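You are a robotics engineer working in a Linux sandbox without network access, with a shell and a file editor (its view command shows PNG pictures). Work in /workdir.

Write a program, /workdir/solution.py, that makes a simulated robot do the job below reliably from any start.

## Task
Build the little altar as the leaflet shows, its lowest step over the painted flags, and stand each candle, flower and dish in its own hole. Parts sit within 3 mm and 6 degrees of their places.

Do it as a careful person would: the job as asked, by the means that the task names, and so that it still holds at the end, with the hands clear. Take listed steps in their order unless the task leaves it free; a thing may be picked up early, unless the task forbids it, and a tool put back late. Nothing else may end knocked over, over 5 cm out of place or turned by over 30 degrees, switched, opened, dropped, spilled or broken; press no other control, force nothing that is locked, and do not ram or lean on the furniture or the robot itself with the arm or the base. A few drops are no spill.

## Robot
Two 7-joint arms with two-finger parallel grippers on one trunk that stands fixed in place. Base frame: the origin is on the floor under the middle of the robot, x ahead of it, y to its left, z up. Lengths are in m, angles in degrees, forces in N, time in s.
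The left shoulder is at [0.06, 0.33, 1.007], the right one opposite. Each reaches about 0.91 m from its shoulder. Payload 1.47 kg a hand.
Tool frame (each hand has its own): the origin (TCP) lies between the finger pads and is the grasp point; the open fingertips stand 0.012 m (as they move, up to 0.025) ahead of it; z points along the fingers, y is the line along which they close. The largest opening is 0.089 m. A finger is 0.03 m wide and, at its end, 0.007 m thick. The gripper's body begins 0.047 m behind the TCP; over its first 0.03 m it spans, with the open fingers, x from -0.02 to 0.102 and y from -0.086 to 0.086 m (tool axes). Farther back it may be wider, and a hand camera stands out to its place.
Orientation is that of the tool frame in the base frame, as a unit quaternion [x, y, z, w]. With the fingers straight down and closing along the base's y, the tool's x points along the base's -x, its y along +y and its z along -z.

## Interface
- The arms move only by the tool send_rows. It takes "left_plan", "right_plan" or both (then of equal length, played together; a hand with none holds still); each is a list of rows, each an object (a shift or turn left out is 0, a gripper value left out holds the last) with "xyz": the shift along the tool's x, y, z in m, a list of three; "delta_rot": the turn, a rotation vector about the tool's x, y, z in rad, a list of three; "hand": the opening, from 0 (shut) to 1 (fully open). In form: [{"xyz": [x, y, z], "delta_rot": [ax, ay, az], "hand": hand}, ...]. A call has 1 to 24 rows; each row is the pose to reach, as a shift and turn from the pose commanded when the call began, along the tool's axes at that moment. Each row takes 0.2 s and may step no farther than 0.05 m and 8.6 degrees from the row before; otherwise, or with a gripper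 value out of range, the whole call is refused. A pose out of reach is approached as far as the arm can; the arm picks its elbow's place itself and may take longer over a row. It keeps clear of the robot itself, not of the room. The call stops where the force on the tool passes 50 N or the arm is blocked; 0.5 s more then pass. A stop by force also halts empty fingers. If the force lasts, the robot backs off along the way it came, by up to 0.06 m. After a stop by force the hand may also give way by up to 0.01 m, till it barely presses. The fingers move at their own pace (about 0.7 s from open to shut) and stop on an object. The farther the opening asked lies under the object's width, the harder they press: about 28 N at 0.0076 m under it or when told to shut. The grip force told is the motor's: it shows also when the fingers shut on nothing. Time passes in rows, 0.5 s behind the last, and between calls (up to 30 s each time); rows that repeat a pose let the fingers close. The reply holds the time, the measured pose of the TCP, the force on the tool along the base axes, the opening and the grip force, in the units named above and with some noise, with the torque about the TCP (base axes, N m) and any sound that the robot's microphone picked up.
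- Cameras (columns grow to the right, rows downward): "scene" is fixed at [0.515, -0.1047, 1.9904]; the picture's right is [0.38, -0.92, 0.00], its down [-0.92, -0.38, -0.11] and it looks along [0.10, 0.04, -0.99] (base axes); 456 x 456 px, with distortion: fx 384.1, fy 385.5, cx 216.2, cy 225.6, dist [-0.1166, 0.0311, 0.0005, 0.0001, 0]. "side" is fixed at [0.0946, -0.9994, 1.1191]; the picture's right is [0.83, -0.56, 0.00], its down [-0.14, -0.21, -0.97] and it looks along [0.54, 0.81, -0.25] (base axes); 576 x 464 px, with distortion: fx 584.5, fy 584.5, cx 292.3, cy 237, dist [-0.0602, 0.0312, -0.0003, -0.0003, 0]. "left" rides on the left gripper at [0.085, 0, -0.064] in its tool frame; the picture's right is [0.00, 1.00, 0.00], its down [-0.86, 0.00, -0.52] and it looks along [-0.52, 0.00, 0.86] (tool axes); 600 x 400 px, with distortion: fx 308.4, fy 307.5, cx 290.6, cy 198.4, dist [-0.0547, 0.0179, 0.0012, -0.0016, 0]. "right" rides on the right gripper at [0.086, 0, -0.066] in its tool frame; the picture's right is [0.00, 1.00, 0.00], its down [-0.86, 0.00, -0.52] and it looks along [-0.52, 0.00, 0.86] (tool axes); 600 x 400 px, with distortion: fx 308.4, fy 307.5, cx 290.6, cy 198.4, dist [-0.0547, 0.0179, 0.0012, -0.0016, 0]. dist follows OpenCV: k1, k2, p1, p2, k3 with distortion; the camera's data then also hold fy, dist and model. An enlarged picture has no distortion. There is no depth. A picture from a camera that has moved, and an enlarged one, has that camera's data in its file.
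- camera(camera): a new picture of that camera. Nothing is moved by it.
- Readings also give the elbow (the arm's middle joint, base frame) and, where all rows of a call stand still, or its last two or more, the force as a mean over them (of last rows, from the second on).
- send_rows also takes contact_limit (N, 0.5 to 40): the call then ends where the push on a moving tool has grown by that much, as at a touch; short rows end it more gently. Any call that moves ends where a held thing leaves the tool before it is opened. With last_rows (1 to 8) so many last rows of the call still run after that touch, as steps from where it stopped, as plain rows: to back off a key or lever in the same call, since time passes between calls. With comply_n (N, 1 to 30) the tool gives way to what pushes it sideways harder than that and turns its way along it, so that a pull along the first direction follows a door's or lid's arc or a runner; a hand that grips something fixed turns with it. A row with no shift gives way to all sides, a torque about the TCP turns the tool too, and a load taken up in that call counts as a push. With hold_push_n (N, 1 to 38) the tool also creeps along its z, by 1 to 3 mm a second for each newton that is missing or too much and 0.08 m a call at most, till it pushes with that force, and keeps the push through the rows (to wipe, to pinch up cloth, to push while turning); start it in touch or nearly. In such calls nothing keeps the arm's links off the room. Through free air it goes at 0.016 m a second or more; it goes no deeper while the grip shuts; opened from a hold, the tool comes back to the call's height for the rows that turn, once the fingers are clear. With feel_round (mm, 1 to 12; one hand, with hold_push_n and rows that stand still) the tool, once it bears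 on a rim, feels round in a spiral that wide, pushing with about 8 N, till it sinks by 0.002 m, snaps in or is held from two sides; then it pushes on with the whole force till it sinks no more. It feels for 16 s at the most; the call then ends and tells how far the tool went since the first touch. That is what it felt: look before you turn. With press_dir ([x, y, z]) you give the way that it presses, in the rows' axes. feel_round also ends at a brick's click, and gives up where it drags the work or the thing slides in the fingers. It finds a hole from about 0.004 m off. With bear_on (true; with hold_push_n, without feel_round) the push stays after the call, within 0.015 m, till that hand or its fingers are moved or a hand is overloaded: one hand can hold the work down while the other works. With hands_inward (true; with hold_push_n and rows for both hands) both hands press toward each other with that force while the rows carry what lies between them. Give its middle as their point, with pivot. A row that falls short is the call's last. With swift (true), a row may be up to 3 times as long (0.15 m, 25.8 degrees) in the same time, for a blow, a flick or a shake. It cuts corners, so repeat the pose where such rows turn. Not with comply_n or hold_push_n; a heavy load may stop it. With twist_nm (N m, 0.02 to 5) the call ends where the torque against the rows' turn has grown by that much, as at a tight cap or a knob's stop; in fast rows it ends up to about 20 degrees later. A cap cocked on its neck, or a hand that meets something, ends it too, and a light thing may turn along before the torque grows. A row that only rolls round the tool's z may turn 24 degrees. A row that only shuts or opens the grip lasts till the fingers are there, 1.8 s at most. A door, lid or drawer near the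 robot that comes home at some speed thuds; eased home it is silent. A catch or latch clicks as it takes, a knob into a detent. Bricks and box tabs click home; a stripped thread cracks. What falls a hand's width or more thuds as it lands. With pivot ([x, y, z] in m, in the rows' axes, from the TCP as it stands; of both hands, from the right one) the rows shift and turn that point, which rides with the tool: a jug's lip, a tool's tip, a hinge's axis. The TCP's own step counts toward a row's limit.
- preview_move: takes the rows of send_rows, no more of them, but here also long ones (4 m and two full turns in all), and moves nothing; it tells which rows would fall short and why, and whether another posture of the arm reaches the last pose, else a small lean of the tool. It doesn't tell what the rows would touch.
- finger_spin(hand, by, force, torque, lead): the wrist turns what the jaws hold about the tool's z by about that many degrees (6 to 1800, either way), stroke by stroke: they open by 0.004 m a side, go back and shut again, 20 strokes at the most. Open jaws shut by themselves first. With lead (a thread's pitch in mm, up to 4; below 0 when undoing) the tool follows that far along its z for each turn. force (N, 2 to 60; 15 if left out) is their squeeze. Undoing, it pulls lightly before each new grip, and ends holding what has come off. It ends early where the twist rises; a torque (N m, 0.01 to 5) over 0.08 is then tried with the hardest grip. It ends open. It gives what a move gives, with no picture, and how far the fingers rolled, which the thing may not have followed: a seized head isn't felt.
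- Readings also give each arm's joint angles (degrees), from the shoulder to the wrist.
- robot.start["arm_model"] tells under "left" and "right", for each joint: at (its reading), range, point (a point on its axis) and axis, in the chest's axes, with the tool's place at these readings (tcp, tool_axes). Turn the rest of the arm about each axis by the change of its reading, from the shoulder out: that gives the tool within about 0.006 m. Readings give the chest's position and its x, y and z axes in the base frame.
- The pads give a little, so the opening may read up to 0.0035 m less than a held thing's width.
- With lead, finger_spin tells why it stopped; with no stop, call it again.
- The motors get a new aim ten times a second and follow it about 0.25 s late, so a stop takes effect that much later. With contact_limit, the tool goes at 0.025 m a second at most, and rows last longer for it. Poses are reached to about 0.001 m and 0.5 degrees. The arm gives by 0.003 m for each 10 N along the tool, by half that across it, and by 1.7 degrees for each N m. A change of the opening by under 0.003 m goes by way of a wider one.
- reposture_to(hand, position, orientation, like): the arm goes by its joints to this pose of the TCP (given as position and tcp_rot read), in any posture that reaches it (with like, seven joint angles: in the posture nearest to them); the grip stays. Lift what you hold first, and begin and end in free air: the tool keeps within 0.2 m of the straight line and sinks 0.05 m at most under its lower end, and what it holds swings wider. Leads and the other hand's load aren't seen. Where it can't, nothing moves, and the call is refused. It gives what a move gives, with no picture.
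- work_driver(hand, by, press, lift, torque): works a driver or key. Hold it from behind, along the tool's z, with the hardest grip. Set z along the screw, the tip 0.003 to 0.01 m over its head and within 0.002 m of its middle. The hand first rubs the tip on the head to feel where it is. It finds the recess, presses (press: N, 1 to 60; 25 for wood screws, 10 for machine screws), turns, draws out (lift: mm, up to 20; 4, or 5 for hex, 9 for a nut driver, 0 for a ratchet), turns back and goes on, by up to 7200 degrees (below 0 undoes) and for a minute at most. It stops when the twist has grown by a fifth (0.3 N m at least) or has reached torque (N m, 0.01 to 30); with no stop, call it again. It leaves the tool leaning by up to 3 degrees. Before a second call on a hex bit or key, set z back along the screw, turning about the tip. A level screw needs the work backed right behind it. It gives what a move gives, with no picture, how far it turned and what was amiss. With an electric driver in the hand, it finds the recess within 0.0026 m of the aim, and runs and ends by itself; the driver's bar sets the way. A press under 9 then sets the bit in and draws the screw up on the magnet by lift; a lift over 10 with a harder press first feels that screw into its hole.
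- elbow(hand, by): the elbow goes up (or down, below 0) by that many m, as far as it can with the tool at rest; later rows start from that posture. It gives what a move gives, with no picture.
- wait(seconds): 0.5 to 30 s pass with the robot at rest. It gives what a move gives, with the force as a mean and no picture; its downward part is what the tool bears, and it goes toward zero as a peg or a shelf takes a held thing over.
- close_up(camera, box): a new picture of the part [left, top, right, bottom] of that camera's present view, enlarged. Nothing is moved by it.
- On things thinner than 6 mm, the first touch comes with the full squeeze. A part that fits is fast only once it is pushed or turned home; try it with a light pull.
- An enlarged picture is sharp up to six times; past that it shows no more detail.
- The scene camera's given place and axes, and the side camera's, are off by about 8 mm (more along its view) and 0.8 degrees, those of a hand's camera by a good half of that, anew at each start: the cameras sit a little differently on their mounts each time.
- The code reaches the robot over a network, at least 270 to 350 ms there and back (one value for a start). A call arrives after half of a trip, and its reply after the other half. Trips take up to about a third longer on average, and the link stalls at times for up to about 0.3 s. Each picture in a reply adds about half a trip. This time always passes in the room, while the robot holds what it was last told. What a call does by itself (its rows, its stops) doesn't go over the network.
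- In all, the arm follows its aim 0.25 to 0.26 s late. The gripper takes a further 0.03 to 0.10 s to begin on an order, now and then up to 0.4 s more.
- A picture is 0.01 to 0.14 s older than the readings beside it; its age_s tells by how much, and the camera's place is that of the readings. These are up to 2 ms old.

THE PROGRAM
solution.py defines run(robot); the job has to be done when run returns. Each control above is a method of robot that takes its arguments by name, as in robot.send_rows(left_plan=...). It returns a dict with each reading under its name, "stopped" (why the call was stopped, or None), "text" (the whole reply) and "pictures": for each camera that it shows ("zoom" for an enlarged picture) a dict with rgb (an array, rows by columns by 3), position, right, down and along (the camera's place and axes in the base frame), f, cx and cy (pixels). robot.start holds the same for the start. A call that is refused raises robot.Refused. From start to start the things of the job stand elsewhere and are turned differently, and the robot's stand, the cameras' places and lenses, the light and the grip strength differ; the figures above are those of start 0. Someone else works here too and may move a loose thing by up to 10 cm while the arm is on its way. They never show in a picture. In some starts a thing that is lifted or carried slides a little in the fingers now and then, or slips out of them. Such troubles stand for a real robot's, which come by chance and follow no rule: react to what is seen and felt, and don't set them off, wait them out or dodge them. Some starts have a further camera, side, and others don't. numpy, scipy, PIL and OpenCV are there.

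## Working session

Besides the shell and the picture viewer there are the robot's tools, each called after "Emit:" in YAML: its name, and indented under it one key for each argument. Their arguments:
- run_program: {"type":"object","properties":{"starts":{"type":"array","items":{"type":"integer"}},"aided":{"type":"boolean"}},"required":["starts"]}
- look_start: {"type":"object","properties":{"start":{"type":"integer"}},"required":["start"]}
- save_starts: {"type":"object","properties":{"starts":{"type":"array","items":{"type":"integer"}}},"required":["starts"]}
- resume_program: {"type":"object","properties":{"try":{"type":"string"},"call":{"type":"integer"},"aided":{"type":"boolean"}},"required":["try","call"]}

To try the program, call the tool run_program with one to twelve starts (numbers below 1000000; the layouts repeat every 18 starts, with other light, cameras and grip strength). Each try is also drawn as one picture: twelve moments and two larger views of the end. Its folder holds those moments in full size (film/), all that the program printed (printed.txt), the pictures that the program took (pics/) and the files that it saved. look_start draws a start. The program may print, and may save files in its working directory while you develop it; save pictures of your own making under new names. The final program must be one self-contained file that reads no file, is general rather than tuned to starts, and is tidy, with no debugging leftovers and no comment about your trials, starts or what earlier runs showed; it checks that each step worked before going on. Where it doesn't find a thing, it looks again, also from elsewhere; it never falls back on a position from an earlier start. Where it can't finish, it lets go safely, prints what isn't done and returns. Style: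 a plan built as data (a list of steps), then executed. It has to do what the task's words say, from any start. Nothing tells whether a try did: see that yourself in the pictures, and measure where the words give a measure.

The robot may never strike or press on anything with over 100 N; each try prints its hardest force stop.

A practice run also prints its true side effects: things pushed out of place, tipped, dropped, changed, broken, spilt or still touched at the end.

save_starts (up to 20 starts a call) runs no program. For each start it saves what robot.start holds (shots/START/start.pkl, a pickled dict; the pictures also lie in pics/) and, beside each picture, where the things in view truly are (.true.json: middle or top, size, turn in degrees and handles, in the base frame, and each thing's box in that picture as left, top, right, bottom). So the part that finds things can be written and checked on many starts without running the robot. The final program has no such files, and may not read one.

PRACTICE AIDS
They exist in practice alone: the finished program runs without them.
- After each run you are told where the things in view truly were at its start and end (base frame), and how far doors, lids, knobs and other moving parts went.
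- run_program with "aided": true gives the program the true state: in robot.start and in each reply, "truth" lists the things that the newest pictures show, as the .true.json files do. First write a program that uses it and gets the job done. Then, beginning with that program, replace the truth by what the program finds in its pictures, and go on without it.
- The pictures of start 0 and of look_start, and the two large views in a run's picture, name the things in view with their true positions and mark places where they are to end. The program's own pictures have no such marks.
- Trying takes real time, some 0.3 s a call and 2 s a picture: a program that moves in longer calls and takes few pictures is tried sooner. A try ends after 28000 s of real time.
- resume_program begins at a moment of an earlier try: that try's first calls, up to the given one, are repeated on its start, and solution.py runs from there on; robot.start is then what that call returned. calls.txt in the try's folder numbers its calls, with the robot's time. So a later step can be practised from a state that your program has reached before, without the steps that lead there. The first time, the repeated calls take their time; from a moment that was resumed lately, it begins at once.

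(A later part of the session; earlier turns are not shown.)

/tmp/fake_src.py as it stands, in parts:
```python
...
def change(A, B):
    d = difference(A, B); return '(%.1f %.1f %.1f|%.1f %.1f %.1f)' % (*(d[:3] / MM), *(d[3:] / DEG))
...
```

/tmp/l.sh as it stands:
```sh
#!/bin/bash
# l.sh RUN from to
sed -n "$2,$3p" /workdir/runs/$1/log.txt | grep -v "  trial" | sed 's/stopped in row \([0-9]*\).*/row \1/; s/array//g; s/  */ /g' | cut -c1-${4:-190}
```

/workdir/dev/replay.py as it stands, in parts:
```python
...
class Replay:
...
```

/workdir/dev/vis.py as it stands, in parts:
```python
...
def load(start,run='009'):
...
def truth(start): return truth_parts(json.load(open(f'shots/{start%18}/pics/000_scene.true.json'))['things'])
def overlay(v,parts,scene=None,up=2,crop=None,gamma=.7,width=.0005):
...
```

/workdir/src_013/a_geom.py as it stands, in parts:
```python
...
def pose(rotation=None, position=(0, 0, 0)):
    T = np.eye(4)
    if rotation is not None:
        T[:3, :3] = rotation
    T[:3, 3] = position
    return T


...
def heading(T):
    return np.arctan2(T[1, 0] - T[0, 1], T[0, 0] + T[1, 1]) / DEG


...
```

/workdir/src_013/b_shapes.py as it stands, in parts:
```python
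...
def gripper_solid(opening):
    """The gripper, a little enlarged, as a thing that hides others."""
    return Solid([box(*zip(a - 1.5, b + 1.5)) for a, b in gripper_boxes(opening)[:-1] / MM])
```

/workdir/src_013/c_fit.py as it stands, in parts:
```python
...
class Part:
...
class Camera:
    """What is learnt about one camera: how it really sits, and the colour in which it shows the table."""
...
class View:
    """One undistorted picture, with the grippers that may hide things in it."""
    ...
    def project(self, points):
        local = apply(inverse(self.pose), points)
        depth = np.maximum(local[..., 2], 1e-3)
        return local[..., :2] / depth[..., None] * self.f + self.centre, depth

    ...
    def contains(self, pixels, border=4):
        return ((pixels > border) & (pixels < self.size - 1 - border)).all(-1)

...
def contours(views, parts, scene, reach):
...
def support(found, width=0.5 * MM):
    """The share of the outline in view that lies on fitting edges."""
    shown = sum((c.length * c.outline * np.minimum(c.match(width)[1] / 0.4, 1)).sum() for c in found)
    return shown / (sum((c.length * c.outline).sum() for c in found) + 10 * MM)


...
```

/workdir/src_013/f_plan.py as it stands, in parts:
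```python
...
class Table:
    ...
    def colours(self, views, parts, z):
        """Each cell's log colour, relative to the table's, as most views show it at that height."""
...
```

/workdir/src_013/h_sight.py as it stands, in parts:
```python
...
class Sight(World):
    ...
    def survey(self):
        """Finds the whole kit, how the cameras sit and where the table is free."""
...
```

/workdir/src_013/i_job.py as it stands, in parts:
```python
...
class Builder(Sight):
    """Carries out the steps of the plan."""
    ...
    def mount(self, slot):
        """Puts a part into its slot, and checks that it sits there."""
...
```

```bash
cd /workdir; cat dev/replay.py dev/env.py dev/hooks.py; cat /tmp/p.py; /tmp/l.sh 013_start106 70 160 | cut -c1-220
```

```text
"""Replays a recorded run offline: replay.py RUNDIR [last call] ; keeps (tag, call, views, parts) in K"""
import sys, glob, os, copy
def load_calls(d):
    import pickle, cv2
    L=[]
    with open(d+'/calls.pkl','rb') as f:
        while True:
            try: L.append(pickle.load(f))
            except EOFError: break
    return L
class Done(BaseException): pass
class Replay:
    class Refused(Exception): pass
    def __init__(s,d,last=10**9):
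        s.L=load_calls(d); s.start=s.L[0][2]; s.i=0; s.last=last; s.pics=sorted(glob.glob(d+'/pics/*_zoom.png'),key=lambda f:int(os.path.basename(f).split('_')[0])); s.k=0
    def __getattr__(s,name):
        def call(**kw):
            s.i+=1
            if s.i>=len(s.L) or s.i>s.last: raise Done()
            n,a,r=s.L[s.i]
            if n!=name: raise Done(f'diverged at {s.i}: {n} vs {name}')
            if isinstance(r,str): raise s.Refused(r)
            if r['pictures']: r['pictures']['zoom']['rgb']=cv2.imread(s.pics[s.k])[...,::-1].copy(); s.k+=1
            return r
        return call
def replay(d,last=10**9,echo=True):
    exec(compile(open(d+'/solution.py').read(),d+'/solution.py','exec'),globals()); exec(open('dev/vis.py').read(),globals())
    DEV['echo']=True; K=[]
    if not echo: globals()['note']=lambda *a:None
    def kp(tag,views,parts):
        K.append((tag,DEV['calls'],[dict(pic=dict(rgb=v.rgb.astype(np.uint8),f=v.f,cx=v.centre[0],cy=v.centre[1],position=v.given[:3,3],right=v.given[:3,0],down=v.given[:3,1],along=v.given[:3,2]),mount=v.camera.mount.copy(),colour=v.camera.table_colour,grippers=[(s.corners[:,1].max(),T) for s,T in v.blockers],w=[[r[h+'_grip_width'] for _,_,r in R.L[:R.i+1] if h+'_grip_width' in r][-1] for h in HANDS]) for v in views],[(p.colour,p.kind,p.pose.copy(),p.sunk) for p in parts]))
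    DEV['keep']=kp; R=Replay(d,last)
    try: run(R)
    except Done as e: print('done',e)
    pickle.dump(K,open(d+'/kept.pkl','wb')); return K
if __name__=='__main__': replay(sys.argv[1],int(sys.argv[2]) if len(sys.argv)>2 else 10**9,False)
import glob
exec(open('dev/replay.py').read().split("def replay(")[0])
exec(compile(''.join(open(f).read() for f in sorted(glob.glob('src/[a-z]_*.py')))+open('dev/hooks.py').read(),'all','exec')); exec(open('dev/vis.py').read()); DEV['echo']=True
def kept(d):
    out=[]
    for tag,call,vs,ps in pickle.load(open(d+'/kept.pkl','rb')):
        out.append((tag,call,[View(v['pic'],Camera(mount=v['mount'],table_colour=v['colour']),[(gripper_solid(w),T) for w,(_,T) in zip(v['w'],v['grippers'])]) for v in vs],[Part(*p) for p in ps]))
    return out

# ---- DEV hooks
import pickle, time, os, glob, traceback
np.set_printoptions(precision=3, suppress=True, linewidth=200)
DEV = dict(clock=0.0, calls=0, pics=0, out=None, t0=time.time())
def note(*a):
    line = '[%d p%d %.0fs c%.0f] ' % (DEV['calls'], DEV['pics'], DEV['clock'], time.process_time()) + ' '.join(str(x) for x in a).replace('np.float64', '').replace('np.float32', '')
    if DEV.get('echo'): print(line)
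    else:
        with open('log.txt', 'a') as f: f.write(line + '\n')
def change(A, B):
    d = difference(A, B); return '(%.1f %.1f %.1f|%.1f %.1f %.1f)' % (*(d[:3] / MM), *(d[3:] / DEG))
def describe(h, T):
    P = Posture(h, T)
    return '<%.3f %.3f %.3f yaw%.0f lean%.0f sp%.0f q%s>' % (*T[:3, 3], np.degrees(np.arctan2(-T[0, 1], T[1, 1])) % 360 - 180, np.degrees(np.arcsin(T[2, 0])), P.spare / MM, P.joints[4:].round().astype(int))
def keep(tag, views, parts):
    if DEV.get('keep'): DEV['keep'](tag, views, parts)
class Recorder:
    def __init__(self, robot):
        self.robot, self.start, self.Refused = robot, robot.start, robot.Refused
        self.save = not DEV.get('echo')
        self.put(('start', {}, robot.start))
    def put(self, entry):
        if self.save:
            n, kw, r = entry
            if isinstance(r, dict) and n != 'start': r = dict(r, pictures={k: {a: b for a, b in p.items() if a != 'rgb'} for k, p in r.get('pictures', {}).items()})
            with open('calls.pkl', 'ab') as f: pickle.dump((n, kw, r), f)
    def __getattr__(self, name):
        def call(**kw):
            try: r = getattr(self.robot, name)(**kw)
            except self.Refused as e:
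                self.put((name, kw, str(e))); note('REFUSED', name, e); raise
            DEV['calls'] += 1; DEV['clock'] = r.get('clock', DEV['clock']); DEV['pics'] += bool(r.get('pictures'))
            self.put((name, kw, r))
            if r.get('stopped') and 'contact_limit' not in kw: note('STOP', r['stopped'])
            for l in r['text'].split('\n'):
                if 'sound' in l.lower() or 'out of reach' in l: note('TEXT', l[:200])
            return r
        return call
def recorded(robot): return Recorder(robot)
import cv2,glob,os,sys,numpy as np
def P(d,i):
    f=sorted(glob.glob(f'/workdir/runs/{d}/pics/*_zoom.png'),key=lambda f:int(os.path.basename(f).split('_')[0]))[i-1]; return cv2.resize(cv2.imread(f),(600,400))
I=[P(*(a.split(':')[0],int(a.split(':')[1]))) for a in sys.argv[1:]]
c=2 if len(I)<=4 else 3
while len(I)%c: I.append(I[0]*0)
im=np.vstack([np.hstack(I[i:i+c]) for i in range(0,len(I),c)])
cv2.imwrite('/workdir/v/a.png',im if c==2 else cv2.resize(im,None,fx=.8,fy=.8,interpolation=cv2.INTER_AREA))
[193 p54 492s c151] gap (1.2 -0.1 1.4|0.1 0.0 0.3) [0.0, 0.6, 0.3] row 9
[195 p54 496s c152] park pot [0.568 0.46 0.747] 0.0
[195 p54 496s c152] take pot left 0.1 <0.558 -0.060 0.773 yaw-19 lean0 sp92 q[ 0 50 20]> <0.568 0.460 0.774 yaw30 lean0 sp200 q[ 0 37 16]>
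[198 p55 501s c152] refit pot 0.58 (-1.0 0.2 -0.7|0.0 -0.0 1.2)
[201 p55 508s c152] grip 0.0431 [-0.2, -0.3, 0.7] (0.1 0.1 -0.2|0.1 -0.0 0.1)
[204 p55 519s c153] gap (0.8 0.2 -2.1|-0.1 -0.0 0.0) [0.0, -0.6, 0.1] row 10
[206 p55 523s c153] take side right 2.2 <0.810 -0.125 0.825 yaw-3 lean20 sp23 q[-9 47 25]> <0.704 -0.160 0.825 yaw0 lean20 sp134 q[-12 27 25]>
[209 p56 528s c153] altar 0.76 (1.6 -0.9 0.0|0.0 -0.0 -0.4)
[212 p56 536s c153] grip 0.0082 [0.9, 1.2, 0.4] (-0.4 -0.1 -0.3|0.1 0.2 0.1)
[214 p56 543s c153] drawn None (1.1 0.0 0.1|0.0 0.0 -0.4)
[223 p58 561s c154] altar 0.64 (2.1 0.2 0.3|-0.0 -0.0 -0.7)
[223 p58 561s c154] == mount wood side at (0, 100, 22)
[223 p58 561s c154] take side right 3.0 <0.853 -0.328 0.824 yaw-0 lean30 sp45 q[-1 27 1]> <0.709 0.040 0.825 yaw-1 lean30 sp70 q[-31 32 57]>
[226 p59 569s c154] refit side 0.82 (-0.3 0.2 -0.4|0.0 -0.0 -0.1)
[229 p59 577s c154] grip 0.008 [0.0, 0.1, 1.0] (0.4 0.4 -0.5|0.0 -0.1 0.3)
[232 p59 588s c155] watch ('right', 'left') <0.699 0.199 0.908 yaw90 lean-32 sp70 q[35 68 77]>
[235 p61 590s c156] gauge 0.85 (-0.7 0.0 0.6|0.0 -0.0 -0.0) 0.76 (-0.8 -0.3 -0.5|-0.0 -0.0 0.3)
[237 p61 598s c156] gap (0.1 0.0 0.7|0.1 -0.2 0.0) [-0.8, -0.5, 0.5] row 19
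[242 p63 604s c156] misfit 0.92 (0.2 0.1 0.6|0.0 -0.1 -0.1) wood side
[242 p63 604s c156] == mount purple step at (-60, 0, 52)
[242 p63 604s c156] take purple step left 1.1 <0.722 0.175 0.769 yaw-0 lean10 sp87 q[-4 39 16]> <0.638 -0.058 0.809 yaw-91 lean10 sp49 q[ 10 56 -65]>
[247 p64 616s c156] refit purple step 0.97 (-0.3 -0.1 0.0|0.3 -0.0 0.0)
[250 p64 624s c157] grip 0.056 [-0.6, 0.8, -0.1] (-1.0 0.1 0.0|-0.1 0.1 0.0)
[255 p64 641s c158] watch ('left', 'right') <0.424 -0.059 0.964 yaw180 lean-32 sp318 q[ -39 35 -107]>
[258 p66 642s c158] gauge 0.96 (-0.0 -0.4 -0.1|-0.0 0.1 -0.0) 0.64 (0.9 0.3 0.6|0.0 0.0 0.1)
[260 p66 650s c158] gap (-0.3 -0.6 -0.1|-0.1 -0.2 -0.1) [-1.0, -0.1, 0.4] row 13
[265 p68 655s c158] misfit 0.96 (-0.6 -0.5 -0.0|-0.1 -0.2 -0.2) purple step
[265 p68 655s c158] == mount orange step at (0, 0, 82)
[265 p68 655s c159] take orange step left 3.9 <0.772 0.376 0.774 yaw-1 lean20 sp85 q[ 19 30 -20]> <0.699 -0.059 0.841 yaw-91 lean20 sp12 q[ 20 65 -72]>
[268 p69 663s c159] refit orange step 0.99 (0.7 0.8 -3.4|6.8 -0.5 -0.1)
[268 p69 663s c160] take orange step left 4.2 <0.772 0.375 0.770 yaw-1 lean20 sp90 q[ 6 26 -9]> <0.699 -0.059 0.841 yaw-91 lean20 sp12 q[ 20 65 -72]>
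[271 p70 667s c160] refit orange step 0.99 (-0.0 -0.5 0.1|0.6 0.0 0.0)
[274 p70 674s c160] grip 0.0559 [-0.4, 0.0, 0.5] (-0.2 0.2 0.7|0.1 0.1 -0.0)
[278 p70 686s c160] watch ('left', 'right') <0.486 -0.060 0.995 yaw180 lean-32 sp271 q[ -33 36 -118]>
[281 p72 687s c161] gauge 0.97 (0.0 0.6 -0.8|0.0 -0.3 0.1) 0.59 (0.2 0.6 -0.2|0.0 0.0 0.1)
[283 p72 695s c161] gap (0.3 -0.5 0.1|-0.1 0.2 -0.1) [-1.5, -0.6, 0.5] row 14
[288 p74 700s c161] misfit 0.98 (0.5 -0.4 0.2|-0.1 -0.0 -0.2) orange step
[288 p74 700s c161] == mount pink step at (60, 0, 112)
[288 p74 700s c172] park pink step [0.664 0.16 0.741] 78.75
[288 p74 700s c173] take pink step left 7.4 <0.682 0.290 0.778 yaw-2 lean-0 sp100 q[10 50 -7]> <0.611 0.171 0.762 yaw-11 lean0 sp151 q[ 0 41 5]>
[291 p75 718s c173] refit pink step 0.98 (0.9 0.4 -2.6|7.1 -0.7 -0.0)
[291 p75 718s c174] take pink step left 7.2 <0.683 0.288 0.775 yaw-2 lean0 sp102 q[ 0 49 2]> <0.611 0.171 0.762 yaw-11 lean0 sp151 q[ 0 41 5]>
[294 p76 723s c174] refit pink step 0.98 (-0.1 -0.4 -0.2|0.2 0.1 -0.0)
[297 p76 730s c174] grip 0.0563 [0.3, -0.2, 0.6] (0.0 -0.1 0.4|-0.2 -0.2 0.1)
[300 p76 736s c174] gap (0.8 -0.4 12.6|0.1 -0.1 -0.0) [-0.7, -0.5, 0.4] row 5
[302 p76 740s c176] take pink step right 13.2 <0.611 0.171 0.767 yaw-11 lean25 sp33 q[-29 48 76]> <0.758 -0.114 0.879 yaw89 lean25 sp12 q[ 26 72 -86]>
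[307 p77 755s c176] refit pink step 0.55 (0.3 -1.0 9.3|-2.0 2.2 -0.1)
[307 p77 755s c178] take pink step right 8.3 <0.612 0.170 0.770 yaw-11 lean28 sp30 q[-33 51 79]> <0.758 -0.114 0.871 yaw89 lean30 sp17 q[ 32 70 -91]>
[310 p78 760s c178] refit pink step 0.98 (-0.3 0.6 3.0|1.9 2.3 -0.5)
[310 p78 760s c179] take pink step right 8.1 <0.613 0.171 0.775 yaw-12 lean26 sp29 q[-29 51 76]> <0.758 -0.114 0.871 yaw89 lean30 sp17 q[ 32 70 -91]>
[313 p79 764s c179] refit pink step 0.98 (0.0 -0.2 -0.2|0.2 0.1 -0.0)
[316 p79 772s c179] grip 0.056 [-0.3, -0.1, 0.3] (0.1 0.1 -0.7|-0.1 0.0 -0.1)
[318 p79 777s c179] STOP row 7
[318 p79 777s c179] TROUBLE the pink step slipped out of the fingers 
[332 p83 809s c182] settled 0.05 (-9.7 7.8 -30.8|-1.5 4.0 -0.3)
[332 p83 809s c187] seek pink step 0 0.753 [((0.97), ([0.671, 0.131, 0.755]))]
[332 p83 809s c218] TROUBLE the pink step can't be brought to a better place 
[347 p87 874s c222] settled 0.98 (0.1 -0.1 0.4|0.2 -0.0 -0.1)
[347 p87 874s c255] TROUBLE the pink step can't be brought to a better place 
[361 p91 936s c258] settled 0.96 (-0.2 -0.3 -0.4|-0.4 0.1 -0.0)
[361 p91 936s c291] TROUBLE the pink step can't be brought to a better place 
[377 p95 1004s c293] settled 0.97 (0.1 0.4 0.1|0.3 -0.0 0.0)
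[377 p95 1004s c322] TROUBLE the pink step can't be brought to a better place 
[391 p99 1066s c325] settled 0.98 (-0.0 -0.3 0.0|0.0 0.0 -0.0)
[391 p99 1066s c356] TROUBLE the pink step can't be brought to a better place 
```

```bash
cd /workdir; cat > /tmp/t.py <<'E'
import sys
exec(open('dev/env.py').read())
note=lambda *a:None
for name in sys.argv[1:]:
    R=Replay('runs/'+name); b=Builder(R)
    hold={}
    oldT=Table
    class T2(oldT):
        def __init__(s,h,v,p):
            hold['a']=(h,v,p); super().__init__(h,v,p)
    Table=T2
    b.survey()
    Table=oldT
    h,v,p=hold['a']
    pickle.dump((h,[dict(pic=dict(rgb=x.rgb.astype(np.uint8),f=x.f,cx=x.centre[0],cy=x.centre[1],position=x.given[:3,3],right=x.given[:3,0],down=x.given[:3,1],along=x.given[:3,2]),mount=x.camera.mount.copy(),colour=x.camera.table_colour,T=[T for _,T in x.blockers]) for x in v],[(q.colour,q.kind,q.pose.copy(),q.sunk) for q in p],[(q.colour,q.kind) for q in b.lost]),open(f'/tmp/table_{name}.pkl','wb'))
    print(name,b.lost,flush=True)
E
OMP_NUM_THREADS=1 python /tmp/t.py 013_start106 013_start101 > /tmp/t1.log 2>&1 &
OMP_NUM_THREADS=1 python /tmp/t.py 013_start102 013_start103 > /tmp/t2.log 2>&1; wait; cat /tmp/t1.log /tmp/t2.log; for s in 101 102 103 104 105 106 107 108 109 110 111 112; do grep -h "goal" runs/013_start$s/log.txt | head -1; done
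```

```text
013_start106 [Part(colour='red', kind='pot', pose=array([[1.  , 0.  , 0.  , 0.73],
       [0.  , 1.  , 0.  , 0.  ],
       [0.  , 0.  , 1.  , 0.74],
       [0.  , 0.  , 0.  , 1.  ]]), sunk=True, shaded=False, strayed=False, support=0.0), Part(colour='wood', kind='post', pose=array([[1.  , 0.  , 0.  , 0.73],
       [0.  , 1.  , 0.  , 0.  ],
       [0.  , 0.  , 1.  , 0.74],
       [0.  , 0.  , 0.  , 1.  ]]), sunk=True, shaded=False, strayed=False, support=0.0)]
013_start101 []
013_start102 []
013_start103 []
[63 p18 158s c81] goal [ 0.624 -0.06   0.739] (-116.5 27.7 0.4|0.0 -0.0 1.2)
[63 p18 160s c79] goal [ 0.624 -0.06   0.74 ] (-166.3 3.8 -0.1|0.0 -0.0 4.9)
[64 p18 163s c78] goal [ 0.624 -0.06   0.74 ] (-135.5 -22.7 0.1|0.0 0.0 -0.3)
[63 p18 157s c69] goal [ 0.624 -0.06   0.74 ] (-147.6 -0.7 0.1|0.0 -0.0 -12.8)
[63 p18 157s c90] goal [ 0.624 -0.06   0.74 ] (-164.9 2.0 0.1|0.0 -0.0 -19.7)
[172 p52 435s c145] goal [ 0.696 -0.06   0.741] (-110.7 -35.4 -0.1|-0.0 -0.0 2.8)
[64 p18 155s c82] goal [ 0.624 -0.06   0.74 ] (-167.0 -7.4 0.2|0.0 -0.0 25.3)
[63 p18 157s c92] goal [ 0.624 -0.06   0.74 ] (-139.1 -30.6 0.5|-0.0 -0.0 0.9)
[63 p18 160s c87] goal [ 0.624 -0.07   0.74 ] (-170.8 -42.8 -0.0|0.0 -0.0 -0.3)
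[63 p18 154s c93] goal [ 0.624 -0.06   0.741] (-172.5 -7.3 0.0|0.0 -0.0 12.7)
[63 p18 158s c90] goal [ 0.624 -0.06   0.74 ] (-164.6 0.3 0.4|-0.0 -0.0 2.4)
[63 p18 154s c88] goal [ 0.624 -0.06   0.74 ] (-131.1 0.7 0.2|-0.0 -0.0 -4.5)
```

```bash
cd /workdir; cat > /tmp/t3.py <<'E'
import sys
exec(open('dev/env.py').read())
def loadT(name):
    h,vs,ps,lost=pickle.load(open(f'/tmp/table_{name}.pkl','rb'))
    V=[View(v['pic'],Camera(mount=v['mount'],table_colour=v['colour']),[(gripper_solid(0.089),T) for T in v['T']]) for v in vs]
    return h,V,[Part(*p) for p in ps]
ims=[]
for name in sys.argv[1:]:
    h,V,P=loadT(name); t=Table(h,V,P)
    lv=t.colours(V,P,h)
    a=np.clip(np.exp(np.nan_to_num(lv,nan=-5))*130,0,255).astype(np.uint8)[...,::-1]
    b=np.dstack([t.ground*150,t.ground*150,t.ground*100+t.raised*155]).astype(np.uint8)
    ims.append(np.hstack([a,b])[::-1,::-1])
cv2.imwrite('v/a.png',cv2.resize(np.vstack(ims),None,fx=1.7,fy=1.7,interpolation=cv2.INTER_NEAREST))
E
python /tmp/t3.py 013_start106 013_start101 013_start102 013_start103
```

```text
(no output)
```

View /workdir/v/a.png

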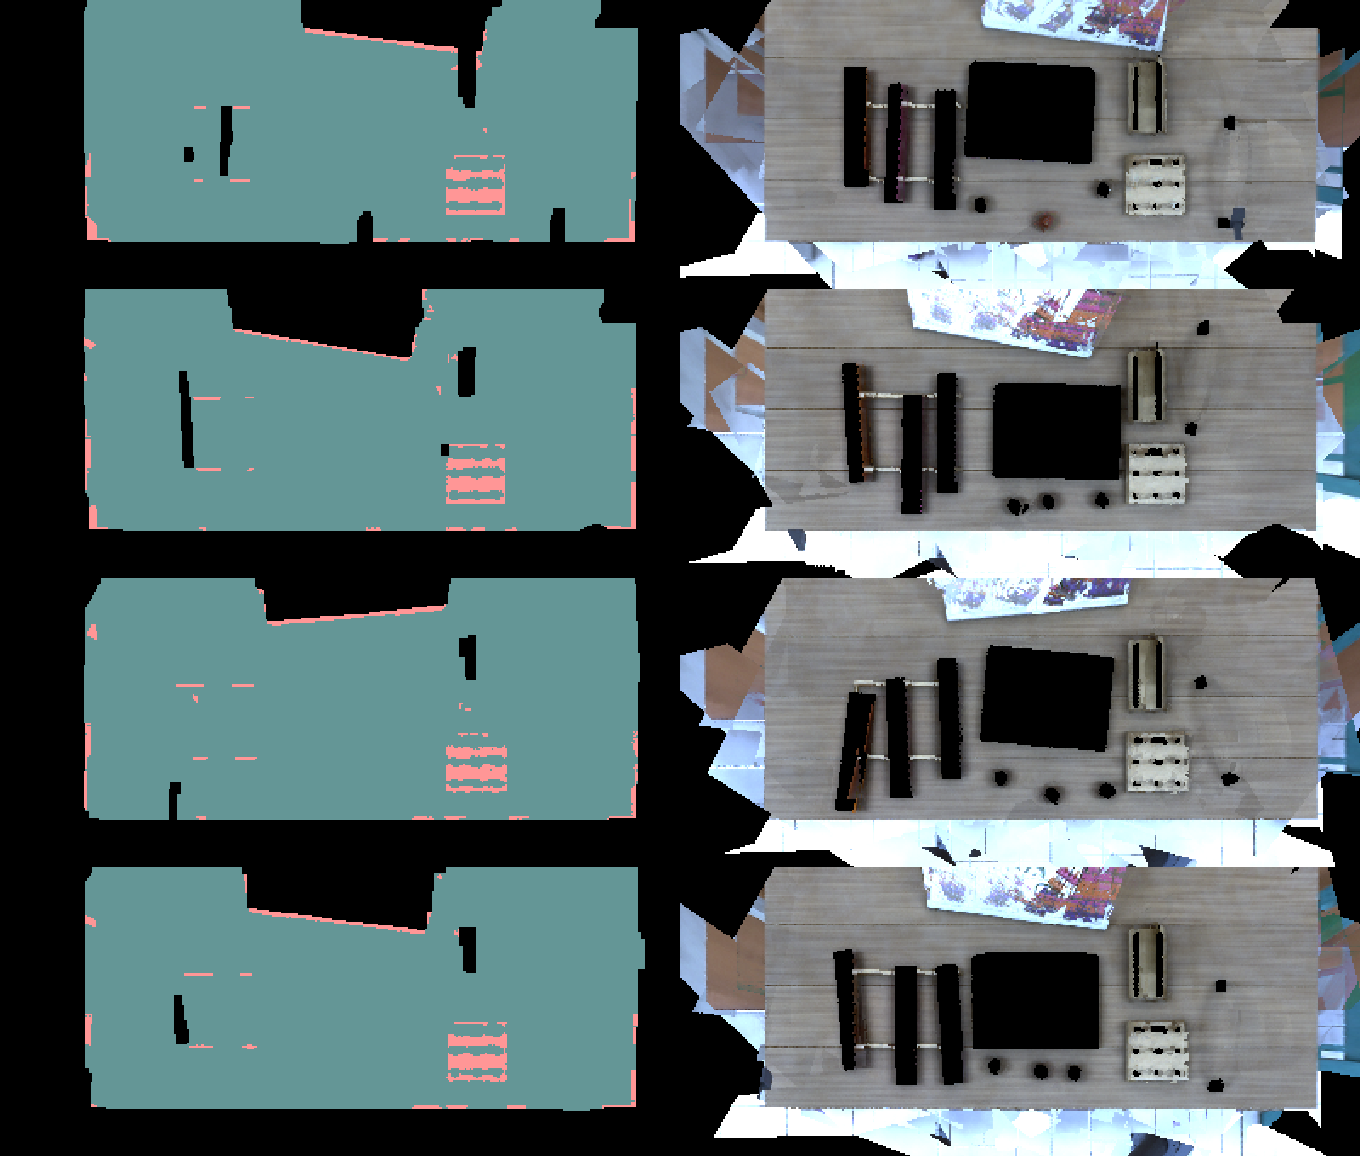

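```bash
cd /workdir; cat dev/vis.py; grep -h "survey \[" runs/013_start1*/log.txt | sed 's/[()'"'"']//g; s/, / /g' | cut -c1-260
```

```text
import pickle, json, sys, time
sys.path.insert(0,'dev')
import numpy as np, cv2
from util import sheet
np.set_printoptions(precision=2, suppress=True, linewidth=170)
def undist(p):
    if 'dist' not in p: return p
    K=np.array([[p['f'],0,p['cx']],[0,p['fy'],p['cy']],[0,0,1]]); K2=K.copy(); K2[1,1]=p['f']
    m=cv2.initUndistortRectifyMap(K,np.array(p['dist']),None,K2,p['rgb'].shape[1::-1],cv2.CV_32FC1)
    q=dict(p); q['rgb']=cv2.remap(p['rgb'],m[0],m[1],cv2.INTER_CUBIC,borderMode=cv2.BORDER_REPLICATE); del q['dist']; return q
def load(start,run='009'):
    L=pickle.load(open(f'runs/{run}_start{start}/log.pkl','rb'))
    cams={k:Camera() for k in ('left','right','scene','side')}
    V=[]
    for l in L:
        v=View(undist(l['pic']),cams[l['cam']],[(gripper_solid(l['w'][h]),l['T'][h]) for h in HANDS]); v.name=l['cam']; v.log=l; V.append(v)
    for k,c in cams.items():
        L=[]
        for v in V:
            if v.name!=k: continue
            G=np.stack(np.meshgrid(np.arange(.56,.92,.005),np.arange(-.6,.55,.005),[.74]),-1).reshape(-1,3)
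            u=v.project(G)[0]; ok=v.contains(u); ok[ok]=~v.hidden(G[ok],[])
            if ok.any(): L.append(sample(v.rgb,u[ok]))
        if L: c.table_colour=commonest(np.vstack(L))
    return V,cams
def truth_parts(things):
    P=[]
    steps=sorted([t for t in things if t['name']=='altar step'],key=lambda t:t['centre'][1])
    for t in things:
        n=t['name']; c=np.array(t['centre']); R=about('z',t['yaw']+90); lo=t['foot_top_z'][0]
        if n=='altar base': P.append(Part('brown','base',pose(R,[*c[:2],lo])))
        elif n=='stepped side': P.append(Part('wood','side',pose(R,[*c[:2],lo+.018])))
        elif n=='altar step':
            col=['purple','pink','orange'][steps.index(t)]
            R=R@about('y',t['tilt'])
            P.append(Part(col,col+' step',pose(R,c-R[:,2]*.004)))
        elif n=='wooden cross': P.append(Part('green','cross',pose(R,[*c[:2],lo+.012])))
        elif n=='arch post': P.append(Part('wood','post',pose(R,[*c[:2],lo+.012])))
        elif n=='potted marigold': P.append(Part('yellow','marigold',pose(R,[*c[:2],lo+.012])))
        elif n=='altar candle': P.append(Part('blue' if c[0]<.62 and c[1]<-.3 else 'white','candle',pose(R,[*c[:2],lo+.012])))
        elif n=='gourd bowl': P.append(Part('cream','bowl',pose(R,[*c[:2],lo+.006])))
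    return P
def truth(start): return truth_parts(json.load(open(f'shots/{start%18}/pics/000_scene.true.json'))['things'])
def overlay(v,parts,scene=None,up=2,crop=None,gamma=.7,width=.0005):
    im=cv2.resize((255*(v.rgb/255)**gamma).astype(np.uint8),None,fx=up,fy=up,interpolation=cv2.INTER_CUBIC)
    for c in contours([v],parts,scene if scene is not None else parts,.002):
        g,s=c.match(width)
        for u,n,sc,o in zip(c.pixels,c.normals,s,c.outline):
            col=(0,255,0) if sc>.2 else (255,0,0)
            if not o: col=(0,255,255) if sc>.1 else (0,0,255)
            q=(u+.5)*up-.5
            cv2.circle(im,(int(q[0]*16),int(q[1]*16)),12,col,-1,cv2.LINE_AA,4)
    if crop is not None:
        x0,y0,x1,y1=[int(k*up) for k in crop]; im=im[max(y0,0):y1,max(x0,0):x1]
    return im
[44 p13 88s c78] survey [base 0.71 purp 0.94 pink 0.87 oran 0.9 side 0.92 side 0.92 mari 0.88 mari 0.85 arch 0.8 cros 0.7 cand 0.9 cand 0.9 bowl 0.87 bowl 0.82 pot 0.62 post 0.67 post 0.64 cand 0.76 cand 0.76]
[44 p13 91s c76] survey [base 0.75 purp 0.92 pink 0.94 oran 0.88 side 0.92 side 0.88 mari 0.87 mari 0.88 arch 0.86 cros 0.73 cand 0.95 cand 0.89 bowl 0.79 bowl 0.8 pot 0.58 post 0.68 post 0.65 cand 0.76 cand 0.76]
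[44 p13 91s c75] survey [base 0.78 purp 0.91 pink 0.93 oran 0.9 side 0.91 side 0.87 mari 0.9 mari 0.86 arch 0.8 cros 0.73 cand 0.9 cand 0.91 bowl 0.8 bowl 0.78 pot 0.59 post 0.68 post 0.67 cand 0.76 cand 0.75]
[44 p13 87s c66] survey [base 0.76 purp 0.93 pink 0.84 oran 0.87 side 0.91 side 0.88 mari 0.88 mari 0.89 arch 0.88 cros 0.74 cand 0.9 cand 0.9 bowl 0.83 bowl 0.82 pot 0.63 post 0.72 post 0.68 cand 0.78 cand 0.78]
[44 p13 89s c87] survey [base 0.75 purp 0.92 pink 0.93 oran 0.95 side 0.92 side 0.9 mari 0.9 mari 0.89 arch 0.87 cros 0.71 cand 0.92 cand 0.92 bowl 0.84 bowl 0.81 pot 0.6 post 0.65 post 0.64 cand 0.75 cand 0.75]
[44 p13 90s c92] survey [base 0.62 purp 0.84 pink 0.84 oran 0.87 side 0.86 side 0.84 mari 0.83 mari 0.82 arch 0.74 cros 0.54 cand 0.8 cand 0.75 bowl 0.7 bowl 0.64 post 0.48 cand 0.65 cand 0.59]
[44 p13 86s c80] survey [base 0.77 purp 0.86 pink 0.86 oran 0.88 side 0.91 side 0.89 mari 0.91 mari 0.86 arch 0.84 cros 0.74 cand 0.93 cand 0.91 bowl 0.82 bowl 0.82 pot 0.58 post 0.65 post 0.62 cand 0.78 cand 0.74]
[44 p13 88s c90] survey [base 0.75 purp 0.9 pink 0.86 oran 0.89 side 0.92 side 0.91 mari 0.88 mari 0.85 arch 0.84 cros 0.71 cand 0.92 cand 0.92 bowl 0.83 bowl 0.8 pot 0.6 post 0.65 post 0.61 cand 0.74 cand 0.71]
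[44 p13 90s c84] survey [base 0.73 purp 0.9 pink 0.85 oran 0.87 side 0.91 side 0.87 mari 0.88 mari 0.88 arch 0.85 cros 0.62 cand 0.85 cand 0.82 bowl 0.8 bowl 0.76 pot 0.59 post 0.62 post 0.62 cand 0.71 cand 0.71]
[44 p13 86s c90] survey [base 0.67 purp 0.85 pink 0.86 oran 0.85 side 0.91 side 0.87 mari 0.87 mari 0.82 arch 0.83 cros 0.7 cand 0.9 cand 0.89 bowl 0.78 bowl 0.78 pot 0.53 post 0.55 post 0.58 cand 0.74 cand 0.7]
[44 p13 88s c87] survey [base 0.74 purp 0.89 pink 0.93 oran 0.89 side 0.91 side 0.89 mari 0.88 mari 0.86 arch 0.83 cros 0.7 cand 0.92 cand 0.88 bowl 0.78 bowl 0.74 pot 0.6 post 0.64 post 0.58 cand 0.73 cand 0.72]
[44 p13 86s c86] survey [base 0.72 purp 0.92 pink 0.94 oran 0.87 side 0.92 side 0.9 mari 0.88 mari 0.87 arch 0.85 cros 0.71 cand 0.91 cand 0.91 bowl 0.85 bowl 0.8 pot 0.58 post 0.65 post 0.64 cand 0.74 cand 0.74]
```

```bash
cd /workdir; python /tmp/p.py 013_start106:4 013_start106:6 013_start106:7 013_start106:14
```

```text
(no output)
```

View /workdir/v/a.png

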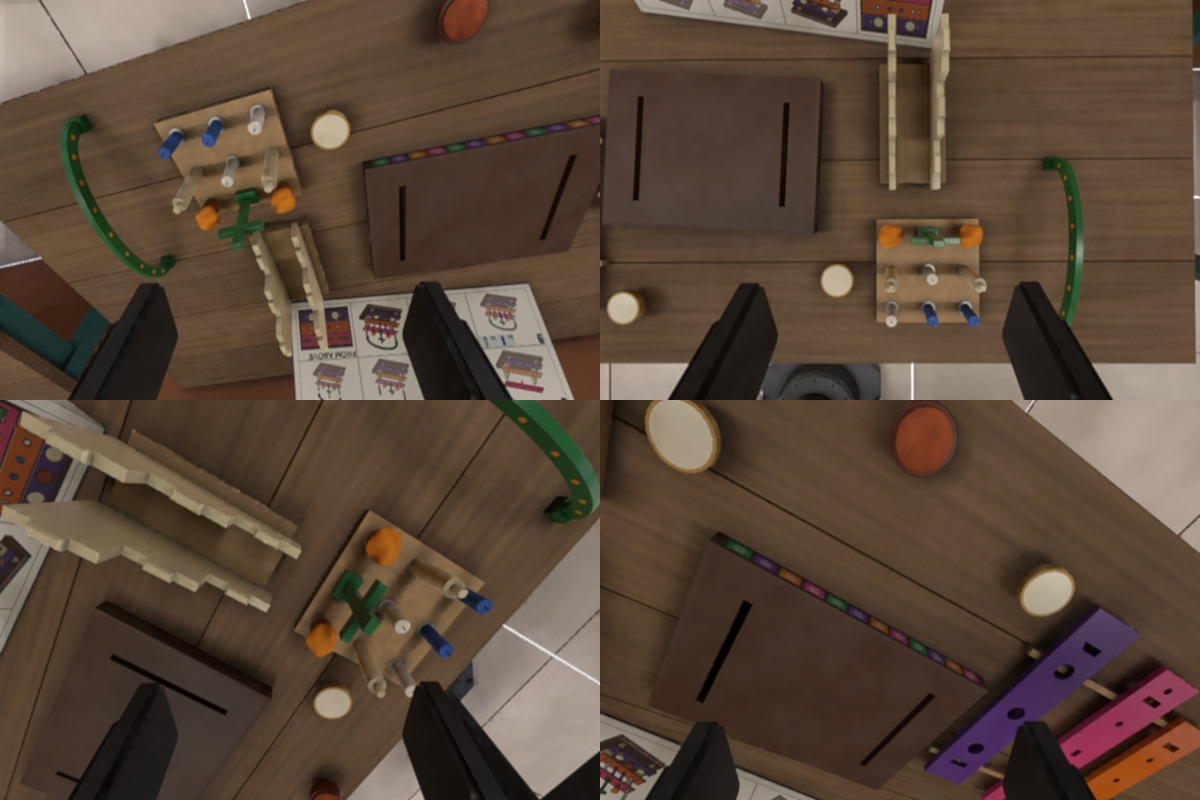

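```bash
cd /workdir; cat > /tmp/t4.py <<'E'
import sys
exec(open('/tmp/t3.py').read().split("ims=[]")[0])
h,V,P=loadT('013_start106')
for v in V: print(change(v.camera.mount,pose()),[ (p.kind[:4],round(support(contours([v],[p],P,.002)),2)) for p in P[:12] if v.contains(v.project(p.cloud)[0]).mean()>.5])
ims=[overlay(V[i],P,up=2)[:, :] for i in (3,7)]
ims=[overlay(V[i],P,up=3,crop=c) for i,c in ((3,(0,30,450,330)),)]
cv2.imwrite('v/a.png',np.vstack(ims)[...,::-1])
for p in P: print(p,p.pose[:3,3]*1000,round(heading(p.pose),1))
print('truth')
for p in truth(106): print(p,p.pose[:3,3]*1000,round(heading(p.pose),1))
E
python /tmp/t4.py 2>&1 | sed 's/np.float64//g; s/[()'"'"']//g'
```

```text
-5.9 2.0 -1.5|0.3 0.3 1.0 [purp, 0.8, pink, 0.93, oran, 0.9]
-5.9 2.0 -1.5|0.3 0.3 1.0 [base, 0.75, purp, 0.8, pink, 0.94, side, 0.84, mari, 0.84, mari, 0.81, cros, 0.43, cand, 0.51, cand, 0.43]
-5.9 2.0 -1.5|0.3 0.3 1.0 [side, 0.84, side, 0.78, mari, 0.86, mari, 0.83, arch, 0.73, cros, 0.36, cand, 0.52, cand, 0.49]
2.3 -5.1 -1.0|0.6 -0.5 0.7 [base, 0.67, side, 0.91, side, 0.84, mari, 0.76, mari, 0.83, arch, 0.78, cros, 0.56, cand, 0.85, cand, 0.82]
1.1 -0.0 -5.5|-0.0 0.2 0.1 [base, 0.45, purp, 0.98, pink, 0.89, oran, 0.9]
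2.3 -5.1 -1.0|0.6 -0.5 0.7 [base, 0.61, side, 0.83, side, 0.81, mari, 0.85, mari, 0.83, arch, 0.73, cros, 0.74, cand, 0.8, cand, 0.81]
1.1 -0.0 -5.5|-0.0 0.2 0.1 [base, 0.43, purp, 0.84, pink, 0.93, oran, 0.85, side, 0.8, side, 0.84, mari, 0.58, mari, 0.69, cros, 0.61]
2.3 -5.1 -1.0|0.6 -0.5 0.7 [base, 0.74, purp, 0.63, pink, 0.8, side, 0.83, side, 0.88, mari, 0.88, mari, 0.66, arch, 0.86, cros, 0.56, cand, 0.88, cand, 0.88]
1.1 -0.0 -5.5|-0.0 0.2 0.1 [purp, 0.82, pink, 0.78, oran, 0.81]
2.3 -5.1 -1.0|0.6 -0.5 0.7 [side, 0.85, side, 0.81, mari, 0.6, mari, 0.71, arch, 0.56, cros, 0.48, cand, 0.81, cand, 0.74]
1.1 -0.0 -5.5|-0.0 0.2 0.1 [base, 0.59, purp, 0.88, pink, 0.55]
2.3 -5.1 -1.0|0.6 -0.5 0.7 [base, 0.38, side, 0.76, side, 0.79, mari, 0.81, mari, 0.86, cros, 0.52, cand, 0.8, cand, 0.74]
1.1 -0.0 -5.5|-0.0 0.2 0.1 [base, 0.56, purp, 0.92, pink, 0.85, oran, 0.79]
brown base [811.09 -25.27 740.9 ] -3.1
purple step [721.59 175.43 753.19] -90.3
pink step [735.82 284.99 756.17] 87.9
orange step [771.77 373.55 756.6 ] -90.8
wood side [ 845.6  -272.3   761.66] -0.3
wood side [ 845.15 -328.35  761.82] -0.4
yellow marigold [ 694.38 -369.02  758.02] 4.6
yellow marigold [ 694.83 -268.83  758.3 ] 2.2
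green arch [ 671.42 -486.81  740.46] -94.0
green cross [ 695.1  -319.44  757.09] -0.3
blue candle [ 595.13 -318.78  757.05] 0.3
blue candle [ 594.76 -368.69  757.08] 5.0
cream bowl [598.04  92.3  747.28] 0.7
cream bowl [ 633.66 -196.2   747.11] 1.3
wood post [ 644.7  -369.06  757.52] 3.5
white candle [ 595.34 -268.63  756.62] 5.5
white candle [ 644.95 -319.29  756.78] 8.0
truth
brown base [807. -25. 740.] -3.0
wood side [ 845. -272.  760.] 0.0
wood side [ 845. -328.  760.] 0.0
purple step [722. 175. 752.] 90.0
orange step [773. 373. 752.] 89.0
pink step [737. 285. 752.] 88.0
green cross [ 695. -320.  756.] 0.0
wood post [ 645. -270.  756.] 0.0
yellow marigold [ 695. -270.  756.] 0.0
white candle [ 645. -320.  756.] 0.0
blue candle [ 595. -320.  756.] 0.0
cream bowl [598.  91. 746.] -29.0
wood post [ 645. -370.  756.] 0.0
yellow marigold [ 695. -370.  756.] 0.0
white candle [ 595. -270.  756.] 0.0
blue candle [ 595. -370.  756.] 0.0
```

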